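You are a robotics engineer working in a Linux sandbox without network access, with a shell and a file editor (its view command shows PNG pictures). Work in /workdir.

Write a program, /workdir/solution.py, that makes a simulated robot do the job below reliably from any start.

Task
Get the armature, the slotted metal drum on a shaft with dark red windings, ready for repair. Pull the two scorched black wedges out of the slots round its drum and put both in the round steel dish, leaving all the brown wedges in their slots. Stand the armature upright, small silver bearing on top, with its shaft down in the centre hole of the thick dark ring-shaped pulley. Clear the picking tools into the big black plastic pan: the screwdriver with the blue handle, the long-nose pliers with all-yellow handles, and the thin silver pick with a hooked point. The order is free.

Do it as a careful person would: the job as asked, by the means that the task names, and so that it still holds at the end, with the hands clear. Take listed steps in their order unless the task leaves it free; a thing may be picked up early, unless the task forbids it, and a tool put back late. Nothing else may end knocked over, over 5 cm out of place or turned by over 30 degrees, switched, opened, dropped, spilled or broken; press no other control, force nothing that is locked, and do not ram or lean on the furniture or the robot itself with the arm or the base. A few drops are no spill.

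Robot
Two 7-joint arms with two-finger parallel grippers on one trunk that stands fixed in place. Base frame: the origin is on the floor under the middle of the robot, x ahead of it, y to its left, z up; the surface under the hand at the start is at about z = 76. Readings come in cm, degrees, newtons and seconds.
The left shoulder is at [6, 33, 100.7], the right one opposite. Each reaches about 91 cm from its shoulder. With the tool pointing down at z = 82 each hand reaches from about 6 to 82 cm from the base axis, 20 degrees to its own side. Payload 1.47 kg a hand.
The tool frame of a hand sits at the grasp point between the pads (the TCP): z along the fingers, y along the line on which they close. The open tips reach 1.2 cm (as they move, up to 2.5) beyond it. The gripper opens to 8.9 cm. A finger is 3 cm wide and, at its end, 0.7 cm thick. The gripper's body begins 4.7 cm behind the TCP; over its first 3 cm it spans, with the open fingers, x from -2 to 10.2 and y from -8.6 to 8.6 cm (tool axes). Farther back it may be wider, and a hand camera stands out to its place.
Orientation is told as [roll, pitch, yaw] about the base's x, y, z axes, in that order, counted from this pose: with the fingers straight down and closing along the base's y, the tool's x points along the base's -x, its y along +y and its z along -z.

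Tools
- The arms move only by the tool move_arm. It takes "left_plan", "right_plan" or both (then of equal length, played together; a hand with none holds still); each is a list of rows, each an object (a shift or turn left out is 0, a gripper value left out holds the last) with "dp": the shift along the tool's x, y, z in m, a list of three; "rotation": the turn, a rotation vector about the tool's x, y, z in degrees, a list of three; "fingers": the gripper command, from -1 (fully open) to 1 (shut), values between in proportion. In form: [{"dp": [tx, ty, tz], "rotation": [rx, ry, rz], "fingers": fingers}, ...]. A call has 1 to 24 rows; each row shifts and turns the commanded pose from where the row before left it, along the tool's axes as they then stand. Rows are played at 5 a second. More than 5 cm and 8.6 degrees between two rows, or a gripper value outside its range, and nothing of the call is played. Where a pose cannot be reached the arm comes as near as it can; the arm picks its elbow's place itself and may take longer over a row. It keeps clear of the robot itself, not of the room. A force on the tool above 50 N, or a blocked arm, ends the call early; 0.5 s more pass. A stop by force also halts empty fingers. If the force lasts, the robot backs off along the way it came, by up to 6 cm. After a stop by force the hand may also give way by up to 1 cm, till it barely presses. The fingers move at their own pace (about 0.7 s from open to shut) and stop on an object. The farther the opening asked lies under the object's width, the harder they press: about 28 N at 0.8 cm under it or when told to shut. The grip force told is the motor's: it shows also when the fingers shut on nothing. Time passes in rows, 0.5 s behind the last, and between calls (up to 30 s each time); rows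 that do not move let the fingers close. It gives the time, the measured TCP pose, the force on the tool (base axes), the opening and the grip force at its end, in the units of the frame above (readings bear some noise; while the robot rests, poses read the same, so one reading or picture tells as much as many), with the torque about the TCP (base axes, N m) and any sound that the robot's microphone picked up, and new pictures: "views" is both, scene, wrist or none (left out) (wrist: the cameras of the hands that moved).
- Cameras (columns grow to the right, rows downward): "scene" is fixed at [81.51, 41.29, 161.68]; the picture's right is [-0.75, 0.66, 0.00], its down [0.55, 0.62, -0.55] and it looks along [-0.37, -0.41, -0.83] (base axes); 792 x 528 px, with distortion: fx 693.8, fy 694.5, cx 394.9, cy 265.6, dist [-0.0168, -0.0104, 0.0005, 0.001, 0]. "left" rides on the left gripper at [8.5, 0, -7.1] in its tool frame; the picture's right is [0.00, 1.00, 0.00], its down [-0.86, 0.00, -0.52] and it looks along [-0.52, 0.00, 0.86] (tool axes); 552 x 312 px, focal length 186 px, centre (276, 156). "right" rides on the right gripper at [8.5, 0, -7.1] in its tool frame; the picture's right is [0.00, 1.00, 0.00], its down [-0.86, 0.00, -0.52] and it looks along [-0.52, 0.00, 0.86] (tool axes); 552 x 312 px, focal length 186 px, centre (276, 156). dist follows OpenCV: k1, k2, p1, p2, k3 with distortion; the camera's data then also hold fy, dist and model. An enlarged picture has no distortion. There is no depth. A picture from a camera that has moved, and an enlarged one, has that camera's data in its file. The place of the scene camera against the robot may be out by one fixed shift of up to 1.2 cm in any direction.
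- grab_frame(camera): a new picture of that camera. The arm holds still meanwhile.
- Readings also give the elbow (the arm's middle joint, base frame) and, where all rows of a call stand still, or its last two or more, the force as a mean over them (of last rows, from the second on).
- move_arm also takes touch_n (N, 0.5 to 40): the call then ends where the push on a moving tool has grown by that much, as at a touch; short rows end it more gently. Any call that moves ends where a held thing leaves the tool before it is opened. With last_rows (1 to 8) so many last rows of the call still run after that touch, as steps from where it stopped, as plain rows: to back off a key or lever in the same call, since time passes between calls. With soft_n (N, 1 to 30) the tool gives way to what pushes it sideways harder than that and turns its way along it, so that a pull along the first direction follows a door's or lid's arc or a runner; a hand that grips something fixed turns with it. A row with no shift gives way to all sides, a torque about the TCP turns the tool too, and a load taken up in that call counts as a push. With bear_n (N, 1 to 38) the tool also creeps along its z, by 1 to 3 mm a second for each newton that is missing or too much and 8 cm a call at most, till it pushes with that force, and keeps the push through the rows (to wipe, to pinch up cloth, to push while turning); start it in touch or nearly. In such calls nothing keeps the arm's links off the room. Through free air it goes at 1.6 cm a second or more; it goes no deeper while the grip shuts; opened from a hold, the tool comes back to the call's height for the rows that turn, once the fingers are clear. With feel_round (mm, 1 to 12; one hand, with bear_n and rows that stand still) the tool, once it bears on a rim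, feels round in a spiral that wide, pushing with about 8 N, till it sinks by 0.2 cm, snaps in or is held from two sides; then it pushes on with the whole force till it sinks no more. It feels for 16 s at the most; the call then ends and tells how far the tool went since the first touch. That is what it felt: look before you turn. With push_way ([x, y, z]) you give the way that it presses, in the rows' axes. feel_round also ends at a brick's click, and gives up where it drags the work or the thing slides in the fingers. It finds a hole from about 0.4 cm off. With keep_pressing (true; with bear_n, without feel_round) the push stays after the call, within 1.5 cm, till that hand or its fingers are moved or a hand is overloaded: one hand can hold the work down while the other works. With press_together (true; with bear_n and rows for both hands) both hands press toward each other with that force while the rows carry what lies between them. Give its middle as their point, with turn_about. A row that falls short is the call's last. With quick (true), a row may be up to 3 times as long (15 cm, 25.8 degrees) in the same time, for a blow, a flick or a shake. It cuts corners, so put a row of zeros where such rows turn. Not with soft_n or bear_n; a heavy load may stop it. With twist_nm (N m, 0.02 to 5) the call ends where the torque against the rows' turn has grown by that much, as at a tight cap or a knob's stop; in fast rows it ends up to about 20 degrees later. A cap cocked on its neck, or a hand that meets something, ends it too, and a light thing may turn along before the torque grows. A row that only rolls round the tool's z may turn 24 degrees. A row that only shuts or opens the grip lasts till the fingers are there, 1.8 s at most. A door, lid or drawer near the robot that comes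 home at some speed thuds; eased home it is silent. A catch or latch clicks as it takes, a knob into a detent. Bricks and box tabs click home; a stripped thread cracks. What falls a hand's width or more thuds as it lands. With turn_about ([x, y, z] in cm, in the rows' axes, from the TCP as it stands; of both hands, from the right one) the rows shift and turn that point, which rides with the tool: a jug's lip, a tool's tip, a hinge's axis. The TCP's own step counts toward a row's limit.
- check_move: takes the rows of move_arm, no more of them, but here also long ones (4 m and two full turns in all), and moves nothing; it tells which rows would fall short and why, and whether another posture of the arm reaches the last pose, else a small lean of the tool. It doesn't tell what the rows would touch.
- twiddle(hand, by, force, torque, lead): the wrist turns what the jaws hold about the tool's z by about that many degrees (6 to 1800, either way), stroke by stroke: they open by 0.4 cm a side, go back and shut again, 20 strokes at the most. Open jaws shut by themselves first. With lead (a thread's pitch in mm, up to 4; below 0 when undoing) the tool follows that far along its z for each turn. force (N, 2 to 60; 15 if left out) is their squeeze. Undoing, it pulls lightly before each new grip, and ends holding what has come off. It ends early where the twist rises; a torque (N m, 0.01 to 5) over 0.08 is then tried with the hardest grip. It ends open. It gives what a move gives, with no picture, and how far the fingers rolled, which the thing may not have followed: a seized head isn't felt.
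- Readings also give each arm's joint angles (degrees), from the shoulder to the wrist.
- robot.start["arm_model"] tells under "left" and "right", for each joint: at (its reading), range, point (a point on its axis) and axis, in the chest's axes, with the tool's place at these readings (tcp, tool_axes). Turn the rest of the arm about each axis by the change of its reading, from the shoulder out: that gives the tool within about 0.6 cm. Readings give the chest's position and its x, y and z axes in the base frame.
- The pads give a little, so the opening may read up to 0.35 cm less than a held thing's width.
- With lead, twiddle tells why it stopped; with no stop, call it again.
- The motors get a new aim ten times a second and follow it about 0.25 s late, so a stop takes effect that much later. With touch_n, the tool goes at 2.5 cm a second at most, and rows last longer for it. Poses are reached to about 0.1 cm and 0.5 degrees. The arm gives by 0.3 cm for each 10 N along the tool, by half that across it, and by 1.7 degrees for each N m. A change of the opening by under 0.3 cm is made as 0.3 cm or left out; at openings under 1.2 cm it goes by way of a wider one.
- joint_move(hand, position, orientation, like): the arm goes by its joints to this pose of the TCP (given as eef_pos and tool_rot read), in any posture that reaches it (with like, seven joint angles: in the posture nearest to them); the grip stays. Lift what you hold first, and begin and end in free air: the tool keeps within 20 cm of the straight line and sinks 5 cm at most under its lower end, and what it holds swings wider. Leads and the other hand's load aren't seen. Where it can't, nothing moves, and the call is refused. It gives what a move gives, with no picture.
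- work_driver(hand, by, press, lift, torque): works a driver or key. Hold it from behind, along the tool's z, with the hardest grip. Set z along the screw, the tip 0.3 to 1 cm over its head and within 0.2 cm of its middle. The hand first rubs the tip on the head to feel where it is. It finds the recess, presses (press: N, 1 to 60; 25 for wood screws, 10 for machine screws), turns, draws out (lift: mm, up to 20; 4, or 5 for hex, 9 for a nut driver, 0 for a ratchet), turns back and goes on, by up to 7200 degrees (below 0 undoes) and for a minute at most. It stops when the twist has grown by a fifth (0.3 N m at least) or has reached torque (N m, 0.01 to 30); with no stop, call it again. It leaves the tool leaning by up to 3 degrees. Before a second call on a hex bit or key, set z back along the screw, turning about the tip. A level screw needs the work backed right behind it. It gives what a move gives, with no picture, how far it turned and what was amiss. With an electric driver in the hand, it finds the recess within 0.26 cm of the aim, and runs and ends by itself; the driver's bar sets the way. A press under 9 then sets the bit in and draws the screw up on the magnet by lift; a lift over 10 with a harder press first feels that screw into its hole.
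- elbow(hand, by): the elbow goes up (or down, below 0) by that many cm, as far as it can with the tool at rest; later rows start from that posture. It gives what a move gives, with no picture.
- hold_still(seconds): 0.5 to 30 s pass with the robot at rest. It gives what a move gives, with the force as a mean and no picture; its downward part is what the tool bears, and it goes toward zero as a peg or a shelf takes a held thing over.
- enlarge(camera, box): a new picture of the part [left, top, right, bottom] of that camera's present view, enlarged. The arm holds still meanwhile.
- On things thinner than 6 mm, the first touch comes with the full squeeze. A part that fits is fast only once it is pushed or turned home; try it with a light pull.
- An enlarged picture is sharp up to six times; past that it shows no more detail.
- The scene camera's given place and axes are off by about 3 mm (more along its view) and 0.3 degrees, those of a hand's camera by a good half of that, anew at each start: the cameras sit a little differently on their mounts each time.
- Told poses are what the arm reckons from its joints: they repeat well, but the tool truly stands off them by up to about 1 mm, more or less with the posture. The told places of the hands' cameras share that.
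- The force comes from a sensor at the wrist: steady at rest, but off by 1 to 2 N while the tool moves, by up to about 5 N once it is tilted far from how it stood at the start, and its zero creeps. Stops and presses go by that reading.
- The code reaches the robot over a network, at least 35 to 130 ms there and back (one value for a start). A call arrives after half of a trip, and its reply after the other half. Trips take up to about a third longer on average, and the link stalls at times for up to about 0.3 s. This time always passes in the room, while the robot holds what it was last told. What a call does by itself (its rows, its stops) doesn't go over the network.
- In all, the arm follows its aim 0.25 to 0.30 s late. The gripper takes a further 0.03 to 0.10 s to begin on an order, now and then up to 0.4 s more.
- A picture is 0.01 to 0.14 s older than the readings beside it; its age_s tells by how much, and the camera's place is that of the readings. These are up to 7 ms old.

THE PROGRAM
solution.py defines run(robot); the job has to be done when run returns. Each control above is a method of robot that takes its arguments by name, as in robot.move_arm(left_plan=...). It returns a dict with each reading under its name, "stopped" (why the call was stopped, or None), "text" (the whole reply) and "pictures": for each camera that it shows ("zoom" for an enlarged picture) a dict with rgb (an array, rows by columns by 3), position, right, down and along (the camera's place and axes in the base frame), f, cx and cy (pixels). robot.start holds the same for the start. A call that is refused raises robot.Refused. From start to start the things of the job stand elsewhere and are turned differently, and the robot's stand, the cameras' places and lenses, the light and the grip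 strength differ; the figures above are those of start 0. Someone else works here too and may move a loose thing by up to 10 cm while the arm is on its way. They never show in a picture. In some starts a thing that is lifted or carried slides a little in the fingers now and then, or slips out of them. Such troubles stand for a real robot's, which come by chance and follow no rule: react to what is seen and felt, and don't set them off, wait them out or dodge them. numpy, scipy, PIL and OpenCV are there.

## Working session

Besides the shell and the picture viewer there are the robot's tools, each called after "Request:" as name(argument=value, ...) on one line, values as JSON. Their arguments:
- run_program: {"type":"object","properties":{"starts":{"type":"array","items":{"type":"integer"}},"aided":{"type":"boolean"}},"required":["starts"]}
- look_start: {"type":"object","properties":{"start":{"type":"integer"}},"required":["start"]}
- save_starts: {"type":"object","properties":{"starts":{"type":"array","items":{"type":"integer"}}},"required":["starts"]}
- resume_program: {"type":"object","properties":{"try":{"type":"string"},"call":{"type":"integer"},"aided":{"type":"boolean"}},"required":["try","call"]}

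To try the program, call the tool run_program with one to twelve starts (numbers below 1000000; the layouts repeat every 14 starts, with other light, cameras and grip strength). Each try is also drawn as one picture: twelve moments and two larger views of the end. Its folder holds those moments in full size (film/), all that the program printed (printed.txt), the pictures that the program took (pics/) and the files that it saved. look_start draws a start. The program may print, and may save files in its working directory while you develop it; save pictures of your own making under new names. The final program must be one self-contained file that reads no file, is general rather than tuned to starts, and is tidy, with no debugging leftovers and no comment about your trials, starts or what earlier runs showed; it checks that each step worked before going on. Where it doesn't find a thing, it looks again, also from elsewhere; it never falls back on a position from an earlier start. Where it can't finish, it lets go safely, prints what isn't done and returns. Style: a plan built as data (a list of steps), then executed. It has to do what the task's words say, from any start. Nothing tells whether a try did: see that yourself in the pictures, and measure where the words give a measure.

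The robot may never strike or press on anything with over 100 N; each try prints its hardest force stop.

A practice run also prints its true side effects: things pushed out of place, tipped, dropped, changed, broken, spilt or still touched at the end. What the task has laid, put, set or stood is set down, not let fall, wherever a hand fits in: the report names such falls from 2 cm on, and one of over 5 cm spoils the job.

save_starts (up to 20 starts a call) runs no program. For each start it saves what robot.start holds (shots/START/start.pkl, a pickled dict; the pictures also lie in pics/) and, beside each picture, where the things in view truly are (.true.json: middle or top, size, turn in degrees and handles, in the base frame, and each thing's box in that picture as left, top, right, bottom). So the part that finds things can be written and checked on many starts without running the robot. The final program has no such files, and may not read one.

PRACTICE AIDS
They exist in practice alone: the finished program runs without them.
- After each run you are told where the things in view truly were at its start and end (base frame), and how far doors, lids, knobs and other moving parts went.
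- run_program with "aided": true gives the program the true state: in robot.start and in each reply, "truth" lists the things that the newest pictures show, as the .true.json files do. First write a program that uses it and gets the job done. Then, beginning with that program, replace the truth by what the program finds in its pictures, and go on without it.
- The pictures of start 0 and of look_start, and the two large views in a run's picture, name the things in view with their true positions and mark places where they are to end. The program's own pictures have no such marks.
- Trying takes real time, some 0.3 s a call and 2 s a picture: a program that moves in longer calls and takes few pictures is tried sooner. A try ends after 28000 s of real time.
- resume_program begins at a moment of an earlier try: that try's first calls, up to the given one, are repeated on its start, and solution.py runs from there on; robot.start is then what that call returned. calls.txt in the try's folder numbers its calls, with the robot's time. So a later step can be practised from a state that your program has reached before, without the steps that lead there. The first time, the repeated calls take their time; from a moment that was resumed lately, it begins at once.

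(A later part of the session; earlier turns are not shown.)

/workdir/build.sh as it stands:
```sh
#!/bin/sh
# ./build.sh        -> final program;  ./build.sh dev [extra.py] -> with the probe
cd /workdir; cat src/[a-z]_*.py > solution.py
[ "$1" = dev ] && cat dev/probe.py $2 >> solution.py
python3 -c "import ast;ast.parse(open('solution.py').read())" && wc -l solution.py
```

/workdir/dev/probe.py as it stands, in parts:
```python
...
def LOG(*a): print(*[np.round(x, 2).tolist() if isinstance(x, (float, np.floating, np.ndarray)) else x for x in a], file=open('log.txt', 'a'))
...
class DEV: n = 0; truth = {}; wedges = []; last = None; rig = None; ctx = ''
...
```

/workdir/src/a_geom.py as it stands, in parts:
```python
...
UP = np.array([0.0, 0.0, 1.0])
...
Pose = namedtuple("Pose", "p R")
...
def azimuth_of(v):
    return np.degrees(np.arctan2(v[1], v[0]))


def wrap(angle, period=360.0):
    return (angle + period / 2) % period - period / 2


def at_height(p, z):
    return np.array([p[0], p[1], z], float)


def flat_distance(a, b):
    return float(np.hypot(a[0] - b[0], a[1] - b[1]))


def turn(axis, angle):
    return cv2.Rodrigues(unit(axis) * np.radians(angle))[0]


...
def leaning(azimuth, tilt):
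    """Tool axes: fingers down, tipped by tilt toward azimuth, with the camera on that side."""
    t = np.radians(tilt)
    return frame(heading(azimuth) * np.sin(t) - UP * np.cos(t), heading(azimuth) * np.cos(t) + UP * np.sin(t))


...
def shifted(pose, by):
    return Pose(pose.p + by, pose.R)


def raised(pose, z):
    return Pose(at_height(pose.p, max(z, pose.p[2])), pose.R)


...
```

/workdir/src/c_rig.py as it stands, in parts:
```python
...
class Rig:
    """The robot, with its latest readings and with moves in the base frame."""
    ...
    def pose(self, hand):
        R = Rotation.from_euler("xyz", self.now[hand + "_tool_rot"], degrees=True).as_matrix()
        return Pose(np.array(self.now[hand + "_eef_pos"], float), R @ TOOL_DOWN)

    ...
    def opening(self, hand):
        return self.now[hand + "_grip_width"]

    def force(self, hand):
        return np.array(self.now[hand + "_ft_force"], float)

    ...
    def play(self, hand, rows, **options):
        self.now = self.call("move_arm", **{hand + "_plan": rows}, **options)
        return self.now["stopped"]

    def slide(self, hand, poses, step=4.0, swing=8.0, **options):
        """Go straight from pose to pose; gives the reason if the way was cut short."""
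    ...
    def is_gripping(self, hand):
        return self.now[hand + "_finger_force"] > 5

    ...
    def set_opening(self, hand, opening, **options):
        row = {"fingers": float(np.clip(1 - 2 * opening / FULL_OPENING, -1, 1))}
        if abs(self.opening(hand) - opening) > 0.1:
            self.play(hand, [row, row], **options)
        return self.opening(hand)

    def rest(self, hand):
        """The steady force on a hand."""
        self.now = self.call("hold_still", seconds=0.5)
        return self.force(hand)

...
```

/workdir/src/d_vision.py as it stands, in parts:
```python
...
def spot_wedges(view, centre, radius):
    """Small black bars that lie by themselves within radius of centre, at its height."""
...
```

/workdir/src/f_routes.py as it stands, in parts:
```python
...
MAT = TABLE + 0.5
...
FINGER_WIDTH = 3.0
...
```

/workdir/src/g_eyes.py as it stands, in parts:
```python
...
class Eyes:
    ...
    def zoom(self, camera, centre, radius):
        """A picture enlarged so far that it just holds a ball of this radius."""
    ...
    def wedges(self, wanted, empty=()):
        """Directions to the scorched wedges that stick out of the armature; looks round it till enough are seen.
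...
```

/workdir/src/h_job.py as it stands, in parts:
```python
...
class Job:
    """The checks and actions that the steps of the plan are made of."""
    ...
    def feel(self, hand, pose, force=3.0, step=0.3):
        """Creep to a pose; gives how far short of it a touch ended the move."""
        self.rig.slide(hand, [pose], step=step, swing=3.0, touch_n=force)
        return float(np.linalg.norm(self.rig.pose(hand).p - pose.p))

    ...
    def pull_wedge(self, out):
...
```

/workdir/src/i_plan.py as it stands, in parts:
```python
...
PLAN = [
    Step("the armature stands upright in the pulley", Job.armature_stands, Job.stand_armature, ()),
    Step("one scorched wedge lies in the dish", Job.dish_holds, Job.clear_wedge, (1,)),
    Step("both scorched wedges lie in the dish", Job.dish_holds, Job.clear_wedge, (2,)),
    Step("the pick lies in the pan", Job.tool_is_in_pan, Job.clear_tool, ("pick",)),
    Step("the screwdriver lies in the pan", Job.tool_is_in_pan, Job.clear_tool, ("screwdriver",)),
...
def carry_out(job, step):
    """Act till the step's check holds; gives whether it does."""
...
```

```bash
cd /workdir; for s in 122 123 124; do echo == $s; grep -E "DROP|ROUTE wedge|feel|clasp|PRINT|count" runs/028_start$s/log.txt | cut -c1-150 | head -60; done; grep -n "def tip_reach" -A8 src/*.py
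```

```text
== 122
  clasp left 7.56 N 27.0
  clasp left 2.27 N 28.0
  feel right 0.74 z 85.21
  clasp right 0.14 N 23.5
DROP wedge 18 of 21 at [48.43, -24.92, 86.49]
PRINT Setback on the way to 'one scorched wedge lies in the dish': the wedge slipped out of the fingers.
  v31 wedges count 1 true [[77.0, 12.5, 83.7], [46.7, -25.3, 77.5]]
  clasp left 2.63 N 27.6
  feel right 0.87 z 84.97
  clasp right 0.14 N 24.3
DROP wedge 3 of 21 at [68.7, 9.29, 86.69]
PRINT Setback on the way to 'both scorched wedges lie in the dish': the wedge slipped out of the fingers.
  v41 wedges count 1 true [[70.7, 9.6, 77.5], [46.7, -25.3, 77.5]]
PRINT Lost on the way to 'both scorched wedges lie in the dish': a wedge is nowhere to be seen.
  v53 wedges count 1 true [[70.7, 9.6, 77.5], [46.7, -25.3, 77.5]]
PRINT Lost on the way to 'both scorched wedges lie in the dish': a wedge is nowhere to be seen.
  v65 wedges count 1 true [[70.7, 9.6, 77.5], [46.7, -25.3, 77.5]]
PRINT Lost on the way to 'both scorched wedges still lie in the dish': a wedge is nowhere to be seen.
  v77 wedges count 1 true [[70.7, 9.6, 77.5], [46.7, -25.3, 77.5]]
PRINT Lost on the way to 'both scorched wedges still lie in the dish': a wedge is nowhere to be seen.
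  v89 wedges count 1 true [[70.7, 9.6, 77.5], [46.7, -25.3, 77.5]]
  v95 wedges count 1 true [[70.7, 9.6, 77.5], [46.7, -25.3, 77.5]]
  v97 wedges count 1 true [[70.7, 9.6, 77.5], [46.7, -25.3, 77.5]]
PRINT Lost on the way to 'both scorched wedges lie in the dish': a wedge is nowhere to be seen.
  v109 wedges count 1 true [[70.7, 9.6, 77.5], [46.7, -25.3, 77.5]]
PRINT Lost on the way to 'both scorched wedges lie in the dish': a wedge is nowhere to be seen.
  v121 wedges count 1 true [[70.7, 9.6, 77.5], [46.7, -25.3, 77.5]]
  v123 wedges count 1 true [[70.7, 9.6, 77.5], [46.7, -25.3, 77.5]]
PRINT Lost on the way to 'both scorched wedges still lie in the dish': a wedge is nowhere to be seen.
  v135 wedges count 1 true [[70.7, 9.6, 77.5], [46.7, -25.3, 77.5]]
PRINT Lost on the way to 'both scorched wedges still lie in the dish': a wedge is nowhere to be seen.
  v147 wedges count 1 true [[70.7, 9.6, 77.5], [46.7, -25.3, 77.5]]
PRINT Not done: both scorched wedges lie in the dish; both scorched wedges still lie in the dish.
== 123
  clasp right 7.56 N 27.9
  clasp left 2.59 N 27.6
  feel right 0.75 z 85.18
  clasp right 0.16 N 23.9
DROP wedge 15 of 23 at [54.56, -26.11, 86.68]
PRINT Setback on the way to 'one scorched wedge lies in the dish': the wedge slipped out of the fingers.
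  v31 wedges count 0 true [[77.1, 2.6, 83.7], [56.6, -24.6, 76.2]]
ROUTE wedge right (0, 180, 10, 107) t 208
  feel right 0.43 z 78.75
  clasp right 0.16 N 24.1
  v37 wedges count 1 true [[77.1, 2.6, 83.7], [40.1, -39.4, 77.6]]
  clasp left 2.65 N 28.0
  feel right 0.71 z 84.65
  clasp right 0.16 N 24.0
DROP wedge 5 of 22 at [66.65, -2.43, 86.31]
PRINT Setback on the way to 'both scorched wedges lie in the dish': the wedge slipped out of the fingers.
  v47 wedges count 1 true [[67.7, -2.4, 76.7], [40.1, -39.4, 77.6]]
ROUTE wedge right (0, 180, 18, 123) t 333
  feel right 0.97 z 79.4
  clasp right 0.16 N 23.7
  v53 wedges count 2 true [[39.8, -35.3, 77.6], [40.1, -39.4, 77.6]]
  v55 wedges count 2 true [[39.8, -35.3, 77.6], [40.1, -39.4, 77.6]]
PRINT The job is done.
== 124
  clasp left 7.57 N 28.1
  clasp left 2.26 N 28.2
  feel right 0.6 z 84.61
  clasp right 0.16 N 23.7
DROP wedge 12 of 24 at [54.0, -21.62, 86.34]
PRINT Setback on the way to 'one scorched wedge lies in the dish': the wedge slipped out of the fingers.
  v32 wedges count 0 true [[71.6, 2.3, 83.7], [56.1, -19.8, 76.7]]
ROUTE wedge right (0, 180, 10, 64) t 224
  feel right 1.0 z 79.32
PRINT Setback on the way to 'one scorched wedge lies in the dish': the fingers closed to 0.00 cm, not on something 0.3 cm wide.
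  v38 wedges count 0 true [[71.6, 2.3, 83.7], [56.3, -20.1, 76.6]]
ROUTE wedge right (0, 180, 18, 62) t 262
  feel right 0.97 z 79.41
PRINT Setback on the way to 'one scorched wedge lies in the dish': the fingers closed to 0.00 cm, not on something 0.3 cm wide.
  v43 wedges count 0 true [[71.6, 2.3, 83.7], [59.2, -14.7, 76.6]]
ROUTE wedge right (0, 180, 18, 110) t 303
  feel right 1.0 z 79.43
PRINT Setback on the way to 'one scorched wedge lies in the dish': the fingers closed to 0.00 cm, not on something 0.3 cm wide.
  v50 wedges count 0 true [[71.6, 2.3, 83.7], [59.3, -14.9, 76.6]]
ROUTE wedge right (1, 180, 10, 67) t 343
  feel right 0.98 z 79.3
PRINT Setback on the way to 'one scorched wedge lies in the dish': the fingers closed to 0.00 cm, not on something 0.3 cm wide.
  v57 wedges count 0 true [[71.6, 2.3, 83.7], [59.3, -14.9, 76.6]]
ROUTE wedge right (0, 0, -15, -114) t 388
  feel right 1.03 z 79.43
  clasp right 0.27 N 24.7
PRINT Setback on the way to 'one scorched wedge lies in the dish': the wedge slipped out of the fingers.
  v64 wedges count 0 true [[71.6, 2.3, 83.7], [58.9, -14.1, 76.6]]
ROUTE wedge right (1, 180, 18, 108) t 432
  feel right 0.16 z 85.34
  feel right 0.99 z 79.43
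PRINT Setback on the way to 'both scorched wedges lie in the dish': the fingers closed to 0.00 cm, not on something 0.3 cm wide.
ROUTE wedge right (0, 180, 10, 63) t 460
  feel right 1.0 z 79.32
PRINT Setback on the way to 'both scorched wedges lie in the dish': the fingers closed to 0.00 cm, not on something 0.3 cm wide.
ROUTE wedge right (0, 0, 18, -26) t 501
  feel right 1.0 z 79.44
PRINT Setback on the way to 'both scorched wedges lie in the dish': the fingers closed to 0.00 cm, not on something 0.3 cm wide.
ROUTE wedge right (0, 180, 28, -102) t 543
  feel right 1.05 z 79.56
PRINT Setback on the way to 'both scorched wedges lie in the dish': the fingers closed to 0.00 cm, not on something 0.3 cm wide.
ROUTE wedge left (0, 180, 28, -116) t 582
  feel left 0.92 z 79.43
PRINT Setback on the way to 'both scorched wedges lie in the dish': the fingers closed to 0.00 cm, not on something 0.3 cm wide.
ROUTE wedge right (0, 0, -15, -83) t 626
  feel right 1.04 z 79.44
  clasp right 0.35 N 25.4
PRINT Setback on the way to 'both scorched wedges lie in the dish': the wedge slipped out of the fingers.
ROUTE wedge right (0, 0, 10, 6) t 676
  feel right 0.48 z 78.8
PRINT Setback on the way to 'both scorched wedges still lie in the dish': the fingers closed to 0.00 cm, not on something 0.3 cm wide.
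ROUTE wedge right (0, 180, 0, -37) t 720
  feel right 0.47 z 78.57
  clasp right 0.39 N 25.5
  clasp left 2.26 N 27.8
  feel right 0.64 z 84.81
  clasp right 0.16 N 23.7
DROP wedge 16 of 24 at [43.67, -25.7, 86.7]
PRINT Setback on the way to 'both scorched wedges still lie in the dish': the wedge slipped out of the fingers.
  v138 wedges count 1 true [[46.7, -25.4, 76.2], [32.1, -41.2, 77.5]]
src/b_kin.py:13:def tip_reach(opening):
src/b_kin.py-14-    """How far the finger tips stand beyond the TCP at this opening."""
src/b_kin.py-15-    return float(np.interp(opening, [3.1, 4.45, 6.64, 8.03, 8.88], [2.5, 2.4, 1.98, 1.58, 1.25]))
src/b_kin.py-16-
src/b_kin.py-17-
src/b_kin.py-18-class Arm:
src/b_kin.py-19-    """Kinematics of one arm. Postures are rows of seven joint angles in radians, many at a time."""
src/b_kin.py-20-
src/b_kin.py-21-    def __init__(self, start, hand):
```

```bash
cd /workdir; cat > dev/pinch_exp.py <<'E'

# ===== DEV: flat pinch experiment
SPOTS = {0: (57.5, -9.0), 1: (46.0, 3.0)}
VARIANTS = [(lean, way, mode, x) for lean in (0, 15) for way, mode, x in
            [(0, 'press', 0.0), (0, 'press', 0.25), (0, 'press', 0.6), (0, 'bear', 4), (0, 'bear', 12), (0, 'soft', 0.15), (90, 'press', 0.1), (90, 'press', 0.5)]]
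ROUNDS = 2
def experiment(job, spot):
    rig, eyes, hand = job.rig, job.eyes, 'right'
    def lay(R, drop=0.0):
        here = rig.pose(hand)
        rig.slide(hand, [raised(here, 81), Pose(np.array([*spot, 81.0]), R)], step=2)
        job.feel(hand, Pose(np.array([*spot, 78.0]), R), 2.0)
        if drop: rig.slide(hand, [shifted(rig.pose(hand), drop * UP)])
        rig.set_opening(hand, rig.opening(hand) + 1.3)
    base = azimuth_of(rig.pose(hand).R[:, 0])
    rig.slide(hand, [Pose(np.array([*spot, 87.0]), leaning(base, 0))], step=2)
    lay(leaning(base, 0), 1.0)
    last = np.array([*spot, 76.5])
    for v in VARIANTS * ROUNDS:
        lean, way, mode, x = v
        for _ in range(6):
            R0 = leaning(base, 0)
            rig.slide(hand, [raised(rig.pose(hand), 85), Pose(at_height(last, 85), R0)], step=2)
            rig.set_opening(hand, 6)
            eyes.zoom(hand, last, 6)
            ws = [w for w in DEV.wedges if w['centre'][2] < 78]
            if not ws:
                rig.slide(hand, [Pose(at_height(last, 95), R0)]); eyes.zoom(hand, last, 14)
                ws = [w for w in DEV.wedges if w['centre'][2] < 78]
                if not ws: LOG('LOST'); return
            w = ws[0]; last = np.array(w['centre']); flat = round(last[2] * 10) in (761, 766)
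            az = base + wrap(w['yaw'] + (way if flat else 0) - base, 180)
            R = leaning(az, lean if flat else 0); floor = 76.5 if last[2] > 76.4 else 76.0
            width = 2.0 if way and flat else 0.4
            corner = FINGER_WIDTH * (0.5 * abs(R[2, 0]) * UP + 0.4 * R[2, 0] * R[:, 0] * [1, 1, 0])
            g = Pose(at_height(last, floor) + corner - 2.5 * R[:, 2], R)
            rig.slide(hand, [shifted(g, 4 * UP)], step=2)
            rig.set_opening(hand, width + 1.1)
            rig.slide(hand, [shifted(g, 0.8 * UP)], step=1.5)
            job.feel(hand, shifted(g, -0.6 * UP))
            z0, f0 = rig.pose(hand).p[2] - g.p[2], rig.force(hand)[2]
            if not flat:
                rig.set_opening(hand, 0); LOG('edge', rig.opening(hand))
                if rig.opening(hand) > 0.05: lay(leaning(base, 0), 1.5); last = np.array([*spot, 76.5])
                continue
            if mode == 'bear':
                rig.play(hand, [{}] * 5, bear_n=x); f1 = rig.force(hand)[2]
                rig.play(hand, [{'fingers': 1.0}] * 3, bear_n=x)
            else:
                rig.slide(hand, [shifted(rig.pose(hand), -x * UP)]); f1 = rig.force(hand)[2]
                rig.set_opening(hand, 0.3 if mode == 'soft' else 0)
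            got, z1, f2 = rig.opening(hand), rig.pose(hand).p[2] - g.p[2], rig.force(hand)[2]
            rig.slide(hand, [shifted(rig.pose(hand), 2 * UP)], step=1); rig.rest(hand)
            held = rig.opening(hand)
            LOG('TRY', v, 'at', last, w['yaw'], w['tilt'], 'z', z0, z1, 'F', f0, f1, f2, 'got', got, 'held', held, 'N', rig.now[hand + '_finger_force'])
            if held > 0.05 and (mode != 'soft' or rig.is_gripping(hand)):
                lay(leaning(base + (90 if way else 0) * 0, lean)); last = np.array([*spot, 76.5])
            break
def run(robot):
    job = Job(robot)
    carry_out(job, PLAN[0])
    def lay_in(holder, berth):
        experiment(job, SPOTS[WHICH(job)]); raise SystemExit
    job.lay_in = lay_in
    try: job.pull_wedge(job.eyes.wedges(1)[0])
    except SystemExit: pass
WHICH = lambda job: int(job.eyes.known['dish'].p[0] < 39)
E
./build.sh dev dev/pinch_exp.py
```

```text
2002 solution.py
```

Request:
run_program(starts=[4,9], aided=true)

```text
start 4: the program ran to its end; ended at 2863 s after 1708 calls; force stops 0; side effects: armature bearing is still touched; picture: runs/030_start4/film.png
truly, at the start (base frame, cm): scorched slot wedge middle [64.1, 5.1, 83.7], turned -132.0 degrees; steel parts dish middle [39.5, -8.4, 78.1], turned 104.0 degrees; scorched slot wedge middle [61.6, 7.0, 83.3], turned -132.0 degrees; armature middle [62.7, 5.2, 80.2], turned -132.0 degrees; pulley bore top [75.2, 8.1, 76.8], turned -90.0 degrees; screwdriver middle [67.0, -15.1, 77.8], turned 17.0 degrees; drain pan middle [28.7, 25.3, 78.9], turned -93.0 degrees; long nose pliers middle [69.5, -19.1, 77.0], turned 14.0 degrees; hook pick middle [59.7, 11.9, 76.9], turned -32.0 degrees; compressor shaft middle [57.6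, 25.4, 87.8], turned to -0.0 degrees (shut 0.0, open 360.0); armature bearing middle [60.4, 2.6, 82.9], turned to -0.0 degrees (shut 0.0, open 360.0); socket wrench middle [53.4, 15.0, 76.8], turned 4.0 degrees; wire scrap middle [54.5, 3.4, 76.6], turned -82.0 degrees; compressor middle [58.0, 26.1, 82.0], turned -90.0 degrees; slot wedge middle [63.3, 7.5, 82.8], turned -132.0 degrees; slot wedge middle [64.2, 6.8, 82.9], turned -132.0 degrees
truly, at the end (base frame, cm): steel parts dish middle [39.5, -8.4, 78.1], turned 104.0 degrees; scorched slot wedge middle [56.9, -10.8, 76.7], turned -28.0 degrees; armature middle [75.5, 8.1, 82.3], turned 83.0 degrees; screwdriver middle [67.0, -15.1, 77.8], turned 17.0 degrees; drain pan middle [28.7, 25.3, 78.9], turned -93.0 degrees; long nose pliers middle [69.5, -19.1, 77.0], turned 14.0 degrees; hook pick middle [59.7, 11.9, 76.9], turned -32.0 degrees; armature bearing middle [75.5, 8.1, 86.7], turned to -39.9 degrees (shut 0.0, open 360.0); deep socket middle [64.2, -4.5, 77.4], turned -129.0 degrees; pulley middle [75.2, 8.1, 78.3], turned -90.0 degrees; extension bar middle [61.4, -0.6, 77.0], turned -164.0 degrees; wire scrap middle [54.8, 1.0, 76.6], turned -20.0 degrees; long nose pliers handle middle [68.2, -17.8, 77.0], turned to 0.0 degrees (shut 0.0, open 32.0); short socket middle [71.5, 16.1, 77.6], turned 5.0 degrees; circlip middle [75.2, 15.3, 76.6], turned -150.0 degrees; puller left jaw middle [76.5, 0.8, 77.3], turned to -0.0 degrees (shut -8.0, open 30.0)
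truly, parts that move: compressor shaft turns from 0 (shut) to 360 (open) degrees: -0 at the start, -0 to -0 on the way, -0 at the end; armature bearing turns from 0 (shut) to 360 (open) degrees: -0 at the start, -40 to 17.4 on the way, -39.9 at the end; long nose pliers handle turns from 0 (shut) to 32 (open) degrees: 0 at the start, 0 to 0 on the way, 0 at the end; puller tip slides from -50 (shut) to 20 (open) mm: -0 at the start, -0 to -0 on the way, -0 at the end; puller right jaw turns from -8 (shut) to 30 (open) degrees: -0 at the start, -0 to -0 on the way, -0 at the end; pulley bearing turns from 0 (shut) to 360 (open) degrees: -0 at the start, -0 to -0 on the way, -0 at the end; puller left jaw turns from -8 (shut) to 30 (open) degrees: -0 at the start, -0 to -0 on the way, -0 at the end

start 9: the program ran to its end; ended at 2849 s after 1678 calls; force stops 0; side effects: armature bearing is still touched; picture: runs/030_start9/film.png
truly, at the start (base frame, cm): scorched slot wedge middle [64.1, 5.1, 83.7], turned -132.0 degrees; steel parts dish middle [38.9, -19.1, 78.1], turned -174.0 degrees; scorched slot wedge middle [61.6, 7.0, 83.3], turned -132.0 degrees; armature middle [62.7, 5.2, 80.2], turned -132.0 degrees; pulley bore top [75.2, 8.1, 76.8], turned -90.0 degrees; screwdriver middle [67.0, -15.1, 77.8], turned 17.0 degrees; drain pan middle [29.0, 33.1, 78.9], turned -111.0 degrees; long nose pliers middle [69.5, -19.1, 77.0], turned 14.0 degrees; hook pick middle [59.7, 11.9, 76.9], turned -32.0 degrees; compressor shaft middle [57.6, 25.4, 87.8], turned to -0.0 degrees (shut 0.0, open 360.0); compressor middle [58.0, 26.1, 82.0], turned -90.0 degrees; socket wrench middle [53.4, 15.0, 76.8], turned 4.0 degrees; armature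 bearing middle [60.4, 2.6, 82.9], turned to -0.0 degrees (shut 0.0, open 360.0); cold chisel middle [62.9, 18.3, 77.0], turned 1.0 degrees; wire scrap middle [54.5, 3.4, 76.6], turned -82.0 degrees; slot wedge middle [65.4, 5.2, 82.4], turned -132.0 degrees
truly, at the end (base frame, cm): steel parts dish middle [38.9, -19.1, 78.1], turned -174.0 degrees; scorched slot wedge middle [45.6, 3.3, 76.2], turned -51.0 degrees; armature middle [75.1, 7.8, 82.3], turned 13.0 degrees; pulley bore top [75.2, 8.1, 76.8], turned -90.0 degrees; screwdriver middle [67.0, -15.1, 77.8], turned 17.0 degrees; drain pan middle [29.0, 33.1, 78.9], turned -111.0 degrees; long nose pliers middle [69.5, -19.1, 77.0], turned 14.0 degrees; hook pick middle [59.7, 11.9, 76.9], turned -32.0 degrees; armature bearing middle [75.1, 7.8, 86.7], turned to 12.1 degrees (shut 0.0, open 360.0); slot wedge middle [78.4, 8.5, 82.2], turned 13.0 degrees; wire scrap middle [54.5, 3.4, 76.6], turned -82.0 degrees; wire scrap middle [54.8, 1.0, 76.6], turned -20.0 degrees; pulley middle [75.2, 8.1, 78.3], turned -90.0 degrees; puller left jaw middle [76.5, 0.8, 77.3], turned to -0.0 degrees (shut -8.0, open 30.0); socket wrench middle [53.4, 15.0, 76.8], turned 4.0 degrees; short socket middle [71.5, 16.1, 77.6], turned 5.0 degrees
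truly, parts that move: compressor shaft turns from 0 (shut) to 360 (open) degrees: -0 at the start, -0 to -0 on the way, -0 at the end; armature bearing turns from 0 (shut) to 360 (open) degrees: -0 at the start, -0.1 to 12.1 on the way, 12.1 at the end; long nose pliers handle turns from 0 (shut) to 32 (open) degrees: 0 at the start, 0 to 0 on the way, 0 at the end; puller tip slides from -50 (shut) to 20 (open) mm: -0 at the start, -0 to -0 on the way, -0 at the end; puller right jaw turns from -8 (shut) to 30 (open) degrees: -0 at the start, -0 to -0 on the way, -0 at the end; pulley bearing turns from 0 (shut) to 360 (open) degrees: -0 at the start, -0.1 to -0 on the way, -0.1 at the end; puller left jaw turns from -8 (shut) to 30 (open) degrees: -0 at the start, -0 to -0 on the way, -0 at the end
```

```bash
cd /workdir; for s in 4 9; do echo == $s; grep -c "^edge" runs/030_start$s/log.txt; grep "^edge" runs/030_start$s/log.txt | sort | uniq -c; grep -E "TRY|LOST" runs/030_start$s/log.txt | cut -c1-150; done; rm -f runs/030_*/v*.pkl; rm -rf runs/030_*/pics
```

```text
== 4
192
    182 edge 0.0
      2 edge 0.07
      5 edge 0.37
      3 edge 0.44
== 9
192
    183 edge 0.0
      1 edge 0.04
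      2 edge 0.08
      1 edge 0.36
      2 edge 0.4
      3 edge 0.44
```

```bash
cd /workdir; cat > dev/pinch_exp.py <<'E'

# ===== DEV: flat pinch experiment
SPOT = (46.0, 3.0)
VARIANTS = [(0, 0, 'press', 0.0), (0, 0, 'press', 0.25), (0, 0, 'bear', 8), (0, 0, 'soft', 0.1), (0, 90, 'press', 0.1), (15, 0, 'press', 0.1), (0, 0, 'press', 0.0), (0, 0, 'press', 0.5)]
def experiment(job, spot):
    rig, eyes, hand = job.rig, job.eyes, 'right'
    def lay(R, drop=0.0):
        here = rig.pose(hand)
        rig.slide(hand, [raised(here, 81), Pose(np.array([*spot, 80.0]), R)], step=2)
        job.feel(hand, Pose(np.array([*spot, 78.0]), R), 2.0)
        if drop: rig.slide(hand, [shifted(rig.pose(hand), drop * UP)])
        rig.set_opening(hand, rig.opening(hand) + 1.3)
    def tips():
        here = rig.pose(hand); eyes.zoom(hand, here.p + 2.5 * here.R[:, 2], 1.0)
        return ['v%d' % DEV.n] + [(w['centre'], w['yaw'], w['tilt'], w['size']) for w in DEV.wedges if w['centre'][2] < 82]
    base = azimuth_of(rig.pose(hand).R[:, 0])
    rig.slide(hand, [Pose(np.array([*spot, 87.0]), leaning(base, 0))], step=2)
    lay(leaning(base, 0), 1.0)
    last = np.array([*spot, 76.5])
    for v in VARIANTS:
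        lean, way, mode, x = v
        rig.slide(hand, [raised(rig.pose(hand), 83), Pose(at_height(last, 83), leaning(base, 0))], step=2)
        rig.set_opening(hand, 6)
        eyes.zoom(hand, last, 6)
        ws = [w for w in DEV.wedges if w['centre'][2] < 78]
        if not ws: LOG('LOST'); return
        w = ws[0]; last = np.array(w['centre'])
        az = base + wrap(w['yaw'] + way - base, 180)
        R = leaning(az, lean); floor = 76.5 if last[2] > 76.4 else 76.0
        width = 2.0 if way else 0.4
        corner = FINGER_WIDTH * (0.5 * abs(R[2, 0]) * UP + 0.4 * R[2, 0] * R[:, 0] * [1, 1, 0])
        g = Pose(at_height(last, floor) + corner - 2.5 * R[:, 2], R)
        rig.slide(hand, [shifted(g, 2 * UP)], step=2)
        rig.set_opening(hand, width + 1.1)
        job.feel(hand, shifted(g, -0.6 * UP))
        z0, f0 = rig.pose(hand).p[2] - g.p[2], rig.force(hand)[2]
        LOG('TRY', v, 'at', last, w['yaw'], w['tilt'], w['size'], 'z', z0, 'F', f0, *tips())
        if mode == 'bear':
            rig.play(hand, [{}] * 5, bear_n=x); f1 = rig.force(hand)[2]
            rig.play(hand, [{'fingers': 1.0}] * 3, bear_n=x)
        else:
            rig.slide(hand, [shifted(rig.pose(hand), -x * UP)]); f1 = rig.force(hand)[2]
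            rig.set_opening(hand, 0.1 if mode == 'soft' else 0)
        LOG('   shut', rig.opening(hand), 'z', rig.pose(hand).p[2] - g.p[2], 'F', f1, rig.force(hand)[2], 'N', rig.now[hand + '_finger_force'], *tips())
        stop = rig.slide(hand, [shifted(rig.pose(hand), 2 * UP)], step=1)
        seen = tips()
        LOG('   lifted', rig.opening(hand), stop, *seen)
        if len(seen) > 1 and seen[1][0][2] > 77.3 or rig.opening(hand) > 0.05:
            lay(leaning(base, 0), 0.6); last = np.array([*spot, 76.5])
def run(robot):
    job = Job(robot)
    carry_out(job, PLAN[0])
    def lay_in(holder, berth):
        experiment(job, SPOT); raise SystemExit
    job.lay_in = lay_in
    try: job.pull_wedge(job.eyes.wedges(1)[0])
    except SystemExit: pass
E
./build.sh dev dev/pinch_exp.py
```

```text
1992 solution.py
```

Request:
run_program(starts=[9], aided=true)

```text
start 9: the program ran to its end; ended at 312 s after 211 calls; force stops 0; side effects: armature bearing is still touched; picture: runs/031_start9/film.png
truly, at the start (base frame, cm): scorched slot wedge middle [64.1, 5.1, 83.7], turned -132.0 degrees; steel parts dish middle [38.9, -19.1, 78.1], turned -174.0 degrees; scorched slot wedge middle [61.6, 7.0, 83.3], turned -132.0 degrees; armature middle [62.7, 5.2, 80.2], turned -132.0 degrees; pulley bore top [75.2, 8.1, 76.8], turned -90.0 degrees; screwdriver middle [67.0, -15.1, 77.8], turned 17.0 degrees; drain pan middle [29.0, 33.1, 78.9], turned -111.0 degrees; long nose pliers middle [69.5, -19.1, 77.0], turned 14.0 degrees; hook pick middle [59.7, 11.9, 76.9], turned -32.0 degrees; compressor shaft middle [57.6, 25.4, 87.8], turned to -0.0 degrees (shut 0.0, open 360.0); compressor middle [58.0, 26.1, 82.0], turned -90.0 degrees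; socket wrench middle [53.4, 15.0, 76.8], turned 4.0 degrees; armature bearing middle [60.4, 2.6, 82.9], turned to -0.0 degrees (shut 0.0, open 360.0); cold chisel middle [62.9, 18.3, 77.0], turned 1.0 degrees; wire scrap middle [54.5, 3.4, 76.6], turned -82.0 degrees; slot wedge middle [65.4, 5.2, 82.4], turned -132.0 degrees
truly, at the end (base frame, cm): steel parts dish middle [38.9, -19.1, 78.1], turned -174.0 degrees; scorched slot wedge middle [46.4, 3.5, 76.2], turned -48.0 degrees; armature middle [75.1, 7.9, 82.3], turned 29.0 degrees; screwdriver middle [67.0, -15.1, 77.8], turned 17.0 degrees; drain pan middle [29.0, 33.1, 78.9], turned -111.0 degrees; long nose pliers middle [69.5, -19.1, 77.0], turned 14.0 degrees; hook pick middle [59.7, 11.9, 76.9], turned -32.0 degrees; armature bearing middle [75.1, 7.9, 86.7], turned to 2.4 degrees (shut 0.0, open 360.0); slot wedge middle [78.5, 8.5, 82.2], turned 29.0 degrees; wire scrap middle [54.5, 3.4, 76.6], turned -82.0 degrees; wire scrap middle [54.8, 1.0, 76.6], turned -20.0 degrees; pulley middle [75.2, 8.1, 78.3], turned -90.0 degrees; socket wrench middle [53.4, 15.0, 76.8], turned 4.0 degrees; puller left jaw middle [76.5, 0.8, 77.3], turned to -0.0 degrees (shut -8.0, open 30.0); short socket middle [71.5, 16.1, 77.6], turned 5.0 degrees; circlip middle [75.2, 15.3, 76.6], turned -150.0 degrees
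truly, parts that move: compressor shaft turns from 0 (shut) to 360 (open) degrees: -0 at the start, -0 to -0 on the way, -0 at the end; armature bearing turns from 0 (shut) to 360 (open) degrees: -0 at the start, -0 to 2.4 on the way, 2.4 at the end; long nose pliers handle turns from 0 (shut) to 32 (open) degrees: 0 at the start, 0 to 0 on the way, 0 at the end; puller tip slides from -50 (shut) to 20 (open) mm: -0 at the start, -0 to -0 on the way, -0 at the end; puller right jaw turns from -8 (shut) to 30 (open) degrees: -0 at the start, -0 to -0 on the way, -0 at the end; pulley bearing turns from 0 (shut) to 360 (open) degrees: -0 at the start, -0 to -0 on the way, -0 at the end; puller left jaw turns from -8 (shut) to 30 (open) degrees: -0 at the start, -0 to -0 on the way, -0 at the end
```

```bash
cd /workdir; grep -E "TRY|LOST|shut|lifted" runs/031_start9/log.txt | cut -c1-190; cat dev/show.py
```

```text
TRY (0, 0, 'press', 0.0) at [46.9, 3.7, 76.2] -51.0 90 [0.4, 0.4, 2.0] z 0.43 F 0.6 v30 ([46.9, 3.7, 76.2], -51.0, 90, [0.4, 0.4, 2.0])
   shut 0.0 z 0.43 F 0.1 -0.4 N 21.8 v31 ([46.9, 3.7, 76.2], -51.0, 90, [0.4, 0.4, 2.0])
   lifted 0.0 None v32 ([46.9, 3.7, 76.2], -51.0, 90, [0.4, 0.4, 2.0])
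TRY (0, 0, 'press', 0.25) at [46.9, 3.7, 76.2] -51.0 90 [0.4, 0.4, 2.0] z 0.45 F 0.4 v34 ([46.9, 3.7, 76.2], -51.0, 90, [0.4, 0.4, 2.0])
   shut 0.0 z 0.33 F 3.1 2.8 N 21.8 v35 ([46.8, 3.6, 76.2], -51.0, 90, [0.4, 0.4, 2.0])
   lifted 0.0 stopped in row 2 (right hand): the held thing left the tool; the commanded pose is now the measured one v36 ([46.8, 3.6, 76.2], -51.0, 90, [0.4, 0.4, 2.0])
TRY (0, 0, 'bear', 8) at [46.8, 3.6, 76.2] -51.0 90 [0.4, 0.4, 2.0] z 0.44 F 0.1 v38 ([46.8, 3.6, 76.2], -51.0, 90, [0.4, 0.4, 2.0])
   shut 0.0 z 0.35 F 6.3 7.1 N 21.0 v39 ([46.7, 3.5, 76.2], -51.0, 90, [0.4, 0.4, 2.0])
   lifted 0.0 stopped in row 2 (right hand): the held thing left the tool; the commanded pose is now the measured one v40 ([46.7, 3.5, 76.2], -50.0, 90, [0.4, 0.4, 2.0])
TRY (0, 0, 'soft', 0.1) at [46.7, 3.5, 76.2] -50.0 90 [0.4, 0.4, 2.0] z 0.42 F 0.1 v42 ([46.7, 3.5, 76.2], -50.0, 90, [0.4, 0.4, 2.0])
   shut 0.0 z 0.37 F 1.8 0.2 N 20.4 v43 ([46.6, 3.5, 76.2], -50.0, 90, [0.4, 0.4, 2.0])
   lifted 0.0 stopped in row 2 (right hand): the held thing left the tool; the commanded pose is now the measured one v44 ([46.6, 3.5, 76.2], -50.0, 90, [0.4, 0.4, 2.0])
TRY (0, 90, 'press', 0.1) at [46.6, 3.5, 76.2] -50.0 90 [0.4, 0.4, 2.0] z 0.01 F 0.1 v46 ([46.6, 3.5, 76.2], -50.0, 90, [0.4, 0.4, 2.0])
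   shut 0.16 z 0.02 F 1.7 2.5 N 23.2 v47 ([46.6, 3.5, 76.2], -49.0, 89, [0.4, 0.4, 2.0])
   lifted 0.16 None v48 ([46.6, 3.4, 78.1], -49.0, 90, [0.4, 0.4, 2.0])
TRY (15, 0, 'press', 0.1) at [45.9, 3.0, 76.2] -51.0 90 [0.4, 0.4, 2.0] z 0.14 F -0.1 v50 ([46.0, 3.0, 76.2], -52.0, 91, [0.4, 0.4, 2.0])
   shut 0.0 z 0.07 F 1.4 -0.5 N 22.4 v51 ([46.4, 3.5, 76.2], -48.0, 90, [0.4, 0.4, 2.0])
   lifted 0.0 None v52 ([46.4, 3.5, 76.2], -48.0, 90, [0.4, 0.4, 2.0])
TRY (0, 0, 'press', 0.0) at [46.4, 3.5, 76.2] -48.0 90 [0.4, 0.4, 2.0] z 0.44 F 0.1 v54 ([46.4, 3.4, 76.2], -48.0, 90, [0.4, 0.4, 2.0])
   shut 0.0 z 0.44 F 0.0 -0.4 N 19.5 v55 ([46.4, 3.4, 76.2], -48.0, 90, [0.4, 0.4, 2.0])
   lifted 0.0 None v56 ([46.4, 3.4, 76.2], -48.0, 90, [0.4, 0.4, 2.0])
TRY (0, 0, 'press', 0.5) at [46.4, 3.4, 76.2] -48.0 90 [0.4, 0.4, 2.0] z 0.45 F 0.0 v58 ([46.4, 3.5, 76.2], -48.0, 90, [0.4, 0.4, 2.0])
   shut 0.04 z 0.37 F 8.1 6.3 N 1.9 v59 ([46.4, 3.5, 76.2], -48.0, 90, [0.4, 0.4, 2.0])
   lifted 0.0 None v60 ([46.4, 3.5, 76.2], -48.0, 90, [0.4, 0.4, 2.0])
import sys,pickle,cv2,numpy as np
d=sys.argv[1]; cols=3; ims=[]
for k in sys.argv[2:]:
    dd,k=(k.split(':') if ':' in k else (d,k))
    v=pickle.load(open(f'/workdir/runs/{dd}/v{int(k):03d}.pkl','rb')); im=cv2.imdecode(v['pic']['rgb'],1)
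    im=cv2.resize(im,(552,int(552*im.shape[0]/im.shape[1])))[:312]; cv2.putText(im,f'{dd} v{k}',(4,14),0,.45,(0,255,255),1); ims.append(im)
while len(ims)%cols: ims.append(0*ims[0])
cv2.imwrite('/tmp/a.png',np.vstack([np.hstack(ims[i:i+cols]) for i in range(0,len(ims),cols)]))
```

```bash
cd /workdir; cat > dev/pinch_exp.py <<'E'

# ===== DEV: flat pinch experiment
SPOT = (58.0, -10.0)
VARIANTS = [(0, 0, 'press', 0.0), (0, 0, 'press', 0.25), (0, 0, 'bear', 8), (0, 0, 'press', 0.5), (0, 90, 'press', 0.2), (10, 0, 'press', 0.25), (10, 0, 'press', 0.5),
            (0, 0, 'soft', 0.25), (0, 0, 'press', 0.1), (0, 0, 'press', 0.25), (0, 0, 'bear', 4), (0, 90, 'press', 0.4)]
def experiment(job, spot):
    rig, eyes, hand = job.rig, job.eyes, 'right'
    def lay():
        R = leaning(base, 0)
        if rig.opening(hand) < 0.25: R = R @ turn([1, 0, 0], 35)
        rig.slide(hand, [raised(rig.pose(hand), 81.5), Pose(np.array([*spot, 77.5]) - 2.5 * R[:, 2], R)], step=2)
        rig.set_opening(hand, rig.opening(hand) + 1.3)
    def tips():
        here = rig.pose(hand); eyes.zoom(hand, here.p + 2.5 * here.R[:, 2], 1.0)
        return ['v%d' % DEV.n] + [(w['centre'], w['yaw'], w['tilt']) for w in DEV.wedges if w['centre'][2] < 82]
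    base = azimuth_of(rig.pose(hand).R[:, 0])
    rig.slide(hand, [Pose(np.array([*spot, 87.0]), leaning(base, 0))], step=2)
    lay()
    last = np.array([*spot, 76.5])
    for v in VARIANTS:
        lean, way, mode, x = v
        rig.slide(hand, [raised(rig.pose(hand), 84), Pose(at_height(last, 84), leaning(base, 0))], step=2)
        rig.set_opening(hand, 8)
        seen = spot_wedges(eyes.zoom(hand, last, 5), at_height(last, MAT), 6)
        ws = [w for w in DEV.wedges if w['centre'][2] < 78]
        if not ws or not seen: LOG('LOST', ws, seen); return
        w = ws[0]; last = np.array(w['centre']); s = min(seen, key=lambda s: flat_distance(s.pose.p, last))
        az = base + wrap(azimuth_of(s.pose.R[:, 0]) + way - base, 180)
        R = leaning(az, lean); floor = 76.5 if last[2] > 76.4 else 76.0
        width = 2.0 if way else 0.4
        corner = FINGER_WIDTH * (0.5 * abs(R[2, 0]) * UP + 0.4 * R[2, 0] * R[:, 0] * [1, 1, 0])
        g = Pose(at_height(last, floor) + corner - 2.5 * R[:, 2], R)
        rig.slide(hand, [shifted(g, 1 * UP)], step=2)
        rig.set_opening(hand, width + 1.1)
        job.feel(hand, shifted(g, -0.6 * UP))
        z0, f0 = rig.pose(hand).p[2] - g.p[2], rig.force(hand)[2]
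        LOG('TRY', v, 'at', last, w['yaw'], azimuth_of(s.pose.R[:, 0]), w['tilt'], 'z', z0, 'F', f0)
        if mode == 'bear':
            rig.play(hand, [{}] * 5, bear_n=x); f1 = rig.force(hand)[2]
            rig.play(hand, [{'fingers': 1.0}] * 3, bear_n=x)
        else:
            rig.slide(hand, [shifted(rig.pose(hand), -x * UP)]); f1 = rig.force(hand)[2]
            rig.set_opening(hand, 0.1 if mode == 'soft' else 0)
        LOG('   shut', rig.opening(hand), 'z', rig.pose(hand).p[2] - g.p[2], 'F', f1, rig.force(hand)[2], 'N', rig.now[hand + '_finger_force'], *tips())
        stop = rig.slide(hand, [shifted(rig.pose(hand), 2.5 * UP)], step=1)
        LOG('   lifted', rig.opening(hand), stop and stop[:60])
        if rig.opening(hand) > 0.05:
            lay(); last = np.array([*spot, 76.5])
def run(robot):
    job = Job(robot)
    carry_out(job, PLAN[0])
    def lay_in(holder, berth):
        experiment(job, SPOT); raise SystemExit
    job.lay_in = lay_in
    try: job.pull_wedge(job.eyes.wedges(1)[0])
    except SystemExit: pass
E
./build.sh dev dev/pinch_exp.py
```

```text
1991 solution.py
```

Request:
run_program(starts=[9], aided=true)

```text
start 9: the program ran to its end; ended at 334 s after 236 calls; force stops 0; side effects: deep socket was pushed out of place; armature bearing is still touched; picture: runs/032_start9/film.png
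truly, at the start (base frame, cm): scorched slot wedge middle [64.1, 5.1, 83.7], turned -132.0 degrees; steel parts dish middle [38.9, -19.1, 78.1], turned -174.0 degrees; scorched slot wedge middle [61.6, 7.0, 83.3], turned -132.0 degrees; armature middle [62.7, 5.2, 80.2], turned -132.0 degrees; pulley bore top [75.2, 8.1, 76.8], turned -90.0 degrees; screwdriver middle [67.0, -15.1, 77.8], turned 17.0 degrees; drain pan middle [29.0, 33.1, 78.9], turned -111.0 degrees; long nose pliers middle [69.5, -19.1, 77.0], turned 14.0 degrees; hook pick middle [59.7, 11.9, 76.9], turned -32.0 degrees; compressor shaft middle [57.6, 25.4, 87.8], turned to -0.0 degrees (shut 0.0, open 360.0); compressor middle [58.0, 26.1, 82.0], turned -90.0 degrees; socket wrench middle [53.4, 15.0, 76.8], turned 4.0 degrees; armature bearing middle [60.4, 2.6, 82.9], turned to -0.0 degrees (shut 0.0, open 360.0); cold chisel middle [62.9, 18.3, 77.0], turned 1.0 degrees; wire scrap middle [54.5, 3.4, 76.6], turned -82.0 degrees; slot wedge middle [65.4, 5.2, 82.4], turned -132.0 degrees
truly, at the end (base frame, cm): steel parts dish middle [38.9, -19.1, 78.1], turned -174.0 degrees; scorched slot wedge middle [57.7, -10.2, 76.6], turned 130.0 degrees; armature middle [75.1, 8.0, 82.3], turned 28.0 degrees; screwdriver middle [67.0, -15.1, 77.8], turned 17.0 degrees; drain pan middle [29.0, 33.1, 78.9], turned -111.0 degrees; long nose pliers middle [69.5, -19.1, 77.0], turned 14.0 degrees; hook pick middle [59.7, 11.9, 76.9], turned -32.0 degrees; armature bearing middle [75.1, 8.0, 86.7], turned to -0.7 degrees (shut 0.0, open 360.0); deep socket middle [61.5, -4.3, 77.4], turned -109.0 degrees; slot wedge middle [78.5, 8.6, 82.2], turned 28.0 degrees; pulley middle [75.2, 8.1, 78.3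], turned -90.0 degrees; extension bar middle [61.4, -0.6, 77.0], turned -164.0 degrees; long nose pliers handle middle [68.2, -17.8, 77.0], turned to 0.0 degrees (shut 0.0, open 32.0); puller left jaw middle [76.5, 0.8, 77.3], turned to -0.0 degrees (shut -8.0, open 30.0); short socket middle [71.5, 16.1, 77.6], turned 5.0 degrees; circlip middle [75.2, 15.3, 76.6], turned -150.0 degrees
truly, parts that move: compressor shaft turns from 0 (shut) to 360 (open) degrees: -0 at the start, -0 to -0 on the way, -0 at the end; armature bearing turns from 0 (shut) to 360 (open) degrees: -0 at the start, -0.7 to 2 on the way, -0.7 at the end; long nose pliers handle turns from 0 (shut) to 32 (open) degrees: 0 at the start, 0 to 0 on the way, 0 at the end; puller tip slides from -50 (shut) to 20 (open) mm: -0 at the start, -0 to -0 on the way, -0 at the end; puller right jaw turns from -8 (shut) to 30 (open) degrees: -0 at the start, -0 to -0 on the way, -0 at the end; pulley bearing turns from 0 (shut) to 360 (open) degrees: -0 at the start, -0 to -0 on the way, -0 at the end; puller left jaw turns from -8 (shut) to 30 (open) degrees: -0 at the start, -0 to -0 on the way, -0 at the end
```

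```bash
cd /workdir; grep -E "TRY|LOST|shut|lifted" runs/032_start9/log.txt | cut -c1-190
```

```text
TRY (0, 0, 'press', 0.0) at [58.3, -9.3, 76.6] -72.0 -161.74 90 z 0.05 F 0.0
   shut 0.0 z 0.11 F -0.2 1.2 N 20.9 v29 ([58.3, -9.4, 76.6], -72.0, 90)
   lifted 0.0 stopped in row 3 (right hand): the held thing left the tool;
TRY (0, 0, 'press', 0.25) at [58.3, -9.4, 76.6] -72.0 -162.07 90 z 0.06 F 0.2
   shut 0.0 z 0.09 F 3.0 4.5 N 21.1 v31 ([58.3, -9.4, 76.6], -72.0, 90)
   lifted 0.0 stopped in row 3 (right hand): the held thing left the tool;
TRY (0, 0, 'bear', 8) at [58.3, -9.4, 76.6] -72.0 -161.94 90 z 0.05 F -0.2
   shut 0.0 z 0.09 F 9.1 8.3 N 21.0 v33 ([58.3, -9.4, 76.6], -72.0, 90)
   lifted 0.0 stopped in row 3 (right hand): the held thing left the tool;
TRY (0, 0, 'press', 0.5) at [58.3, -9.4, 76.6] -72.0 -161.94 90 z 0.06 F -0.6
   shut 0.0 z 0.08 F 7.9 7.8 N 20.9 v35 ([58.3, -9.3, 76.6], -71.0, 90)
   lifted 0.0 stopped in row 3 (right hand): the held thing left the tool;
TRY (0, 90, 'press', 0.2) at [58.3, -9.3, 76.6] -71.0 -160.46 90 z 0.02 F -0.2
   shut 0.0 z 0.09 F 2.9 5.8 N 20.4 v37 ([58.0, -9.3, 76.6], -71.0, 90)
   lifted 0.0 stopped in row 3 (right hand): the held thing left the tool;
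TRY (10, 0, 'press', 0.25) at [58.1, -9.3, 76.6] -71.0 -160.69 90 z 0.05 F 0.0
   shut 0.0 z 0.03 F 2.9 4.0 N 21.2 v39 ([58.0, -9.1, 76.7], -66.0, 82)
   lifted 0.0 stopped in row 3 (right hand): the held thing left the tool;
TRY (10, 0, 'press', 0.5) at [58.1, -9.1, 76.6] -60.0 -150.7 90 z 0.07 F -0.1
   shut 0.29 z -0.01 F 7.8 6.3 N 23.3 v41 ([58.1, -9.1, 76.6], -59.0, 90)
   lifted 0.0 stopped in row 3 (right hand): the held thing left the tool;
TRY (0, 0, 'soft', 0.25) at [58.9, -9.2, 76.6] 129.0 -140.03 90 z 0.05 F -0.1
   shut 0.36 z 0.0 F 2.7 2.4 N 24.3 v43 ([58.9, -9.2, 76.6], 130.0, 90)
   lifted 0.36 None
TRY (0, 0, 'press', 0.1) at [57.9, -10.1, 76.6] 130.0 -140.12 90 z 0.05 F -0.2
   shut 0.36 z 0.0 F 1.5 0.8 N 23.8 v45 ([57.9, -10.2, 76.6], 130.0, 90)
   lifted 0.36 None
TRY (0, 0, 'press', 0.25) at [58.0, -10.1, 76.6] 129.0 -141.22 90 z 0.08 F -0.5
   shut 0.36 z 0.0 F 2.6 2.4 N 24.0 v47 ([58.0, -10.1, 76.6], 129.0, 90)
   lifted 0.36 None
TRY (0, 0, 'bear', 4) at [57.9, -10.0, 76.6] 131.0 -139.28 90 z 0.04 F 0.2
   shut 0.36 z 0.0 F 5.2 4.0 N 24.1 v49 ([57.9, -10.0, 76.6], 131.0, 90)
   lifted 0.36 None
TRY (0, 90, 'press', 0.4) at [58.0, -10.0, 76.6] 130.0 -139.57 90 z 0.03 F 0.1
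   shut 0.0 z 0.09 F 6.7 6.4 N 20.4 v51 ([57.7, -10.2, 76.6], 130.0, 90)
   lifted 0.0 stopped in row 3 (right hand): the held thing left the tool;
```

```bash
cd /workdir; grep -n "enlarge" runs/032_start9/calls.txt | sed -n 20,30p; sed -n 108,130p runs/032_start9/calls.txt
```

```text
121:121 201.7 s enlarge
127:127 208.6 s enlarge
131:131 213.0 s enlarge
137:137 220.6 s enlarge
141:141 224.9 s enlarge
147:147 231.4 s enlarge
151:151 235.6 s enlarge
157:157 243.5 s enlarge
161:161 249.0 s enlarge
167:167 255.8 s enlarge
171:171 260.0 s enlarge
108 187.4 s move_arm
109 189.8 s move_arm
110 191.1 s move_arm
111 191.2 s enlarge
112 192.4 s move_arm
113 193.8 s move_arm
114 195.5 s move_arm
115 196.3 s move_arm
116 197.5 s move_arm
117 197.5 s enlarge
118 198.5 s move_arm
119 200.1 s move_arm
120 201.7 s move_arm
121 201.7 s enlarge
122 203.0 s move_arm
123 204.6 s move_arm
124 206.2 s move_arm
125 207.0 s move_arm
126 208.6 s move_arm
127 208.6 s enlarge
128 209.7 s move_arm
129 211.3 s move_arm
130 212.9 s move_arm
```

```bash
cd /workdir; cat > dev/pinch_exp2.py <<'E'

# ===== DEV: flat pinch experiment, resumed with the open fingers on the mat
def run(robot):
    rig = Rig.__new__(Rig); rig.robot, rig.now, hand = robot, robot.start, 'right'
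    g = rig.pose(hand)
    for opening, press in [(0.0, .1), (0.32, .1), (0.0, .1), (0.26, .1), (0.2, .1), (0.0, 0.1), (0.26, 0.3), (0.3, 0.0), (0.12, .1), (0.3, .15)]:
        rig.slide(hand, [shifted(g, -press * UP)])
        rig.set_opening(hand, opening); a = (rig.opening(hand), rig.now[hand + '_finger_force'], rig.pose(hand).p[2] - g.p[2])
        stop = rig.slide(hand, [shifted(g, 2.5 * UP)], step=1)
        LOG('TRY', opening, press, *map(float, a), 'lifted', rig.opening(hand), rig.now[hand + '_finger_force'], stop and stop[:60])
        if stop or rig.opening(hand) < 0.05 or not rig.is_gripping(hand): rig.set_opening(hand, 1.5)
        rig.slide(hand, [shifted(g, 0.05 * UP)], step=0.6)
        rig.set_opening(hand, 1.5)
E
./build.sh dev dev/pinch_exp2.py
```

```text
1948 solution.py
```

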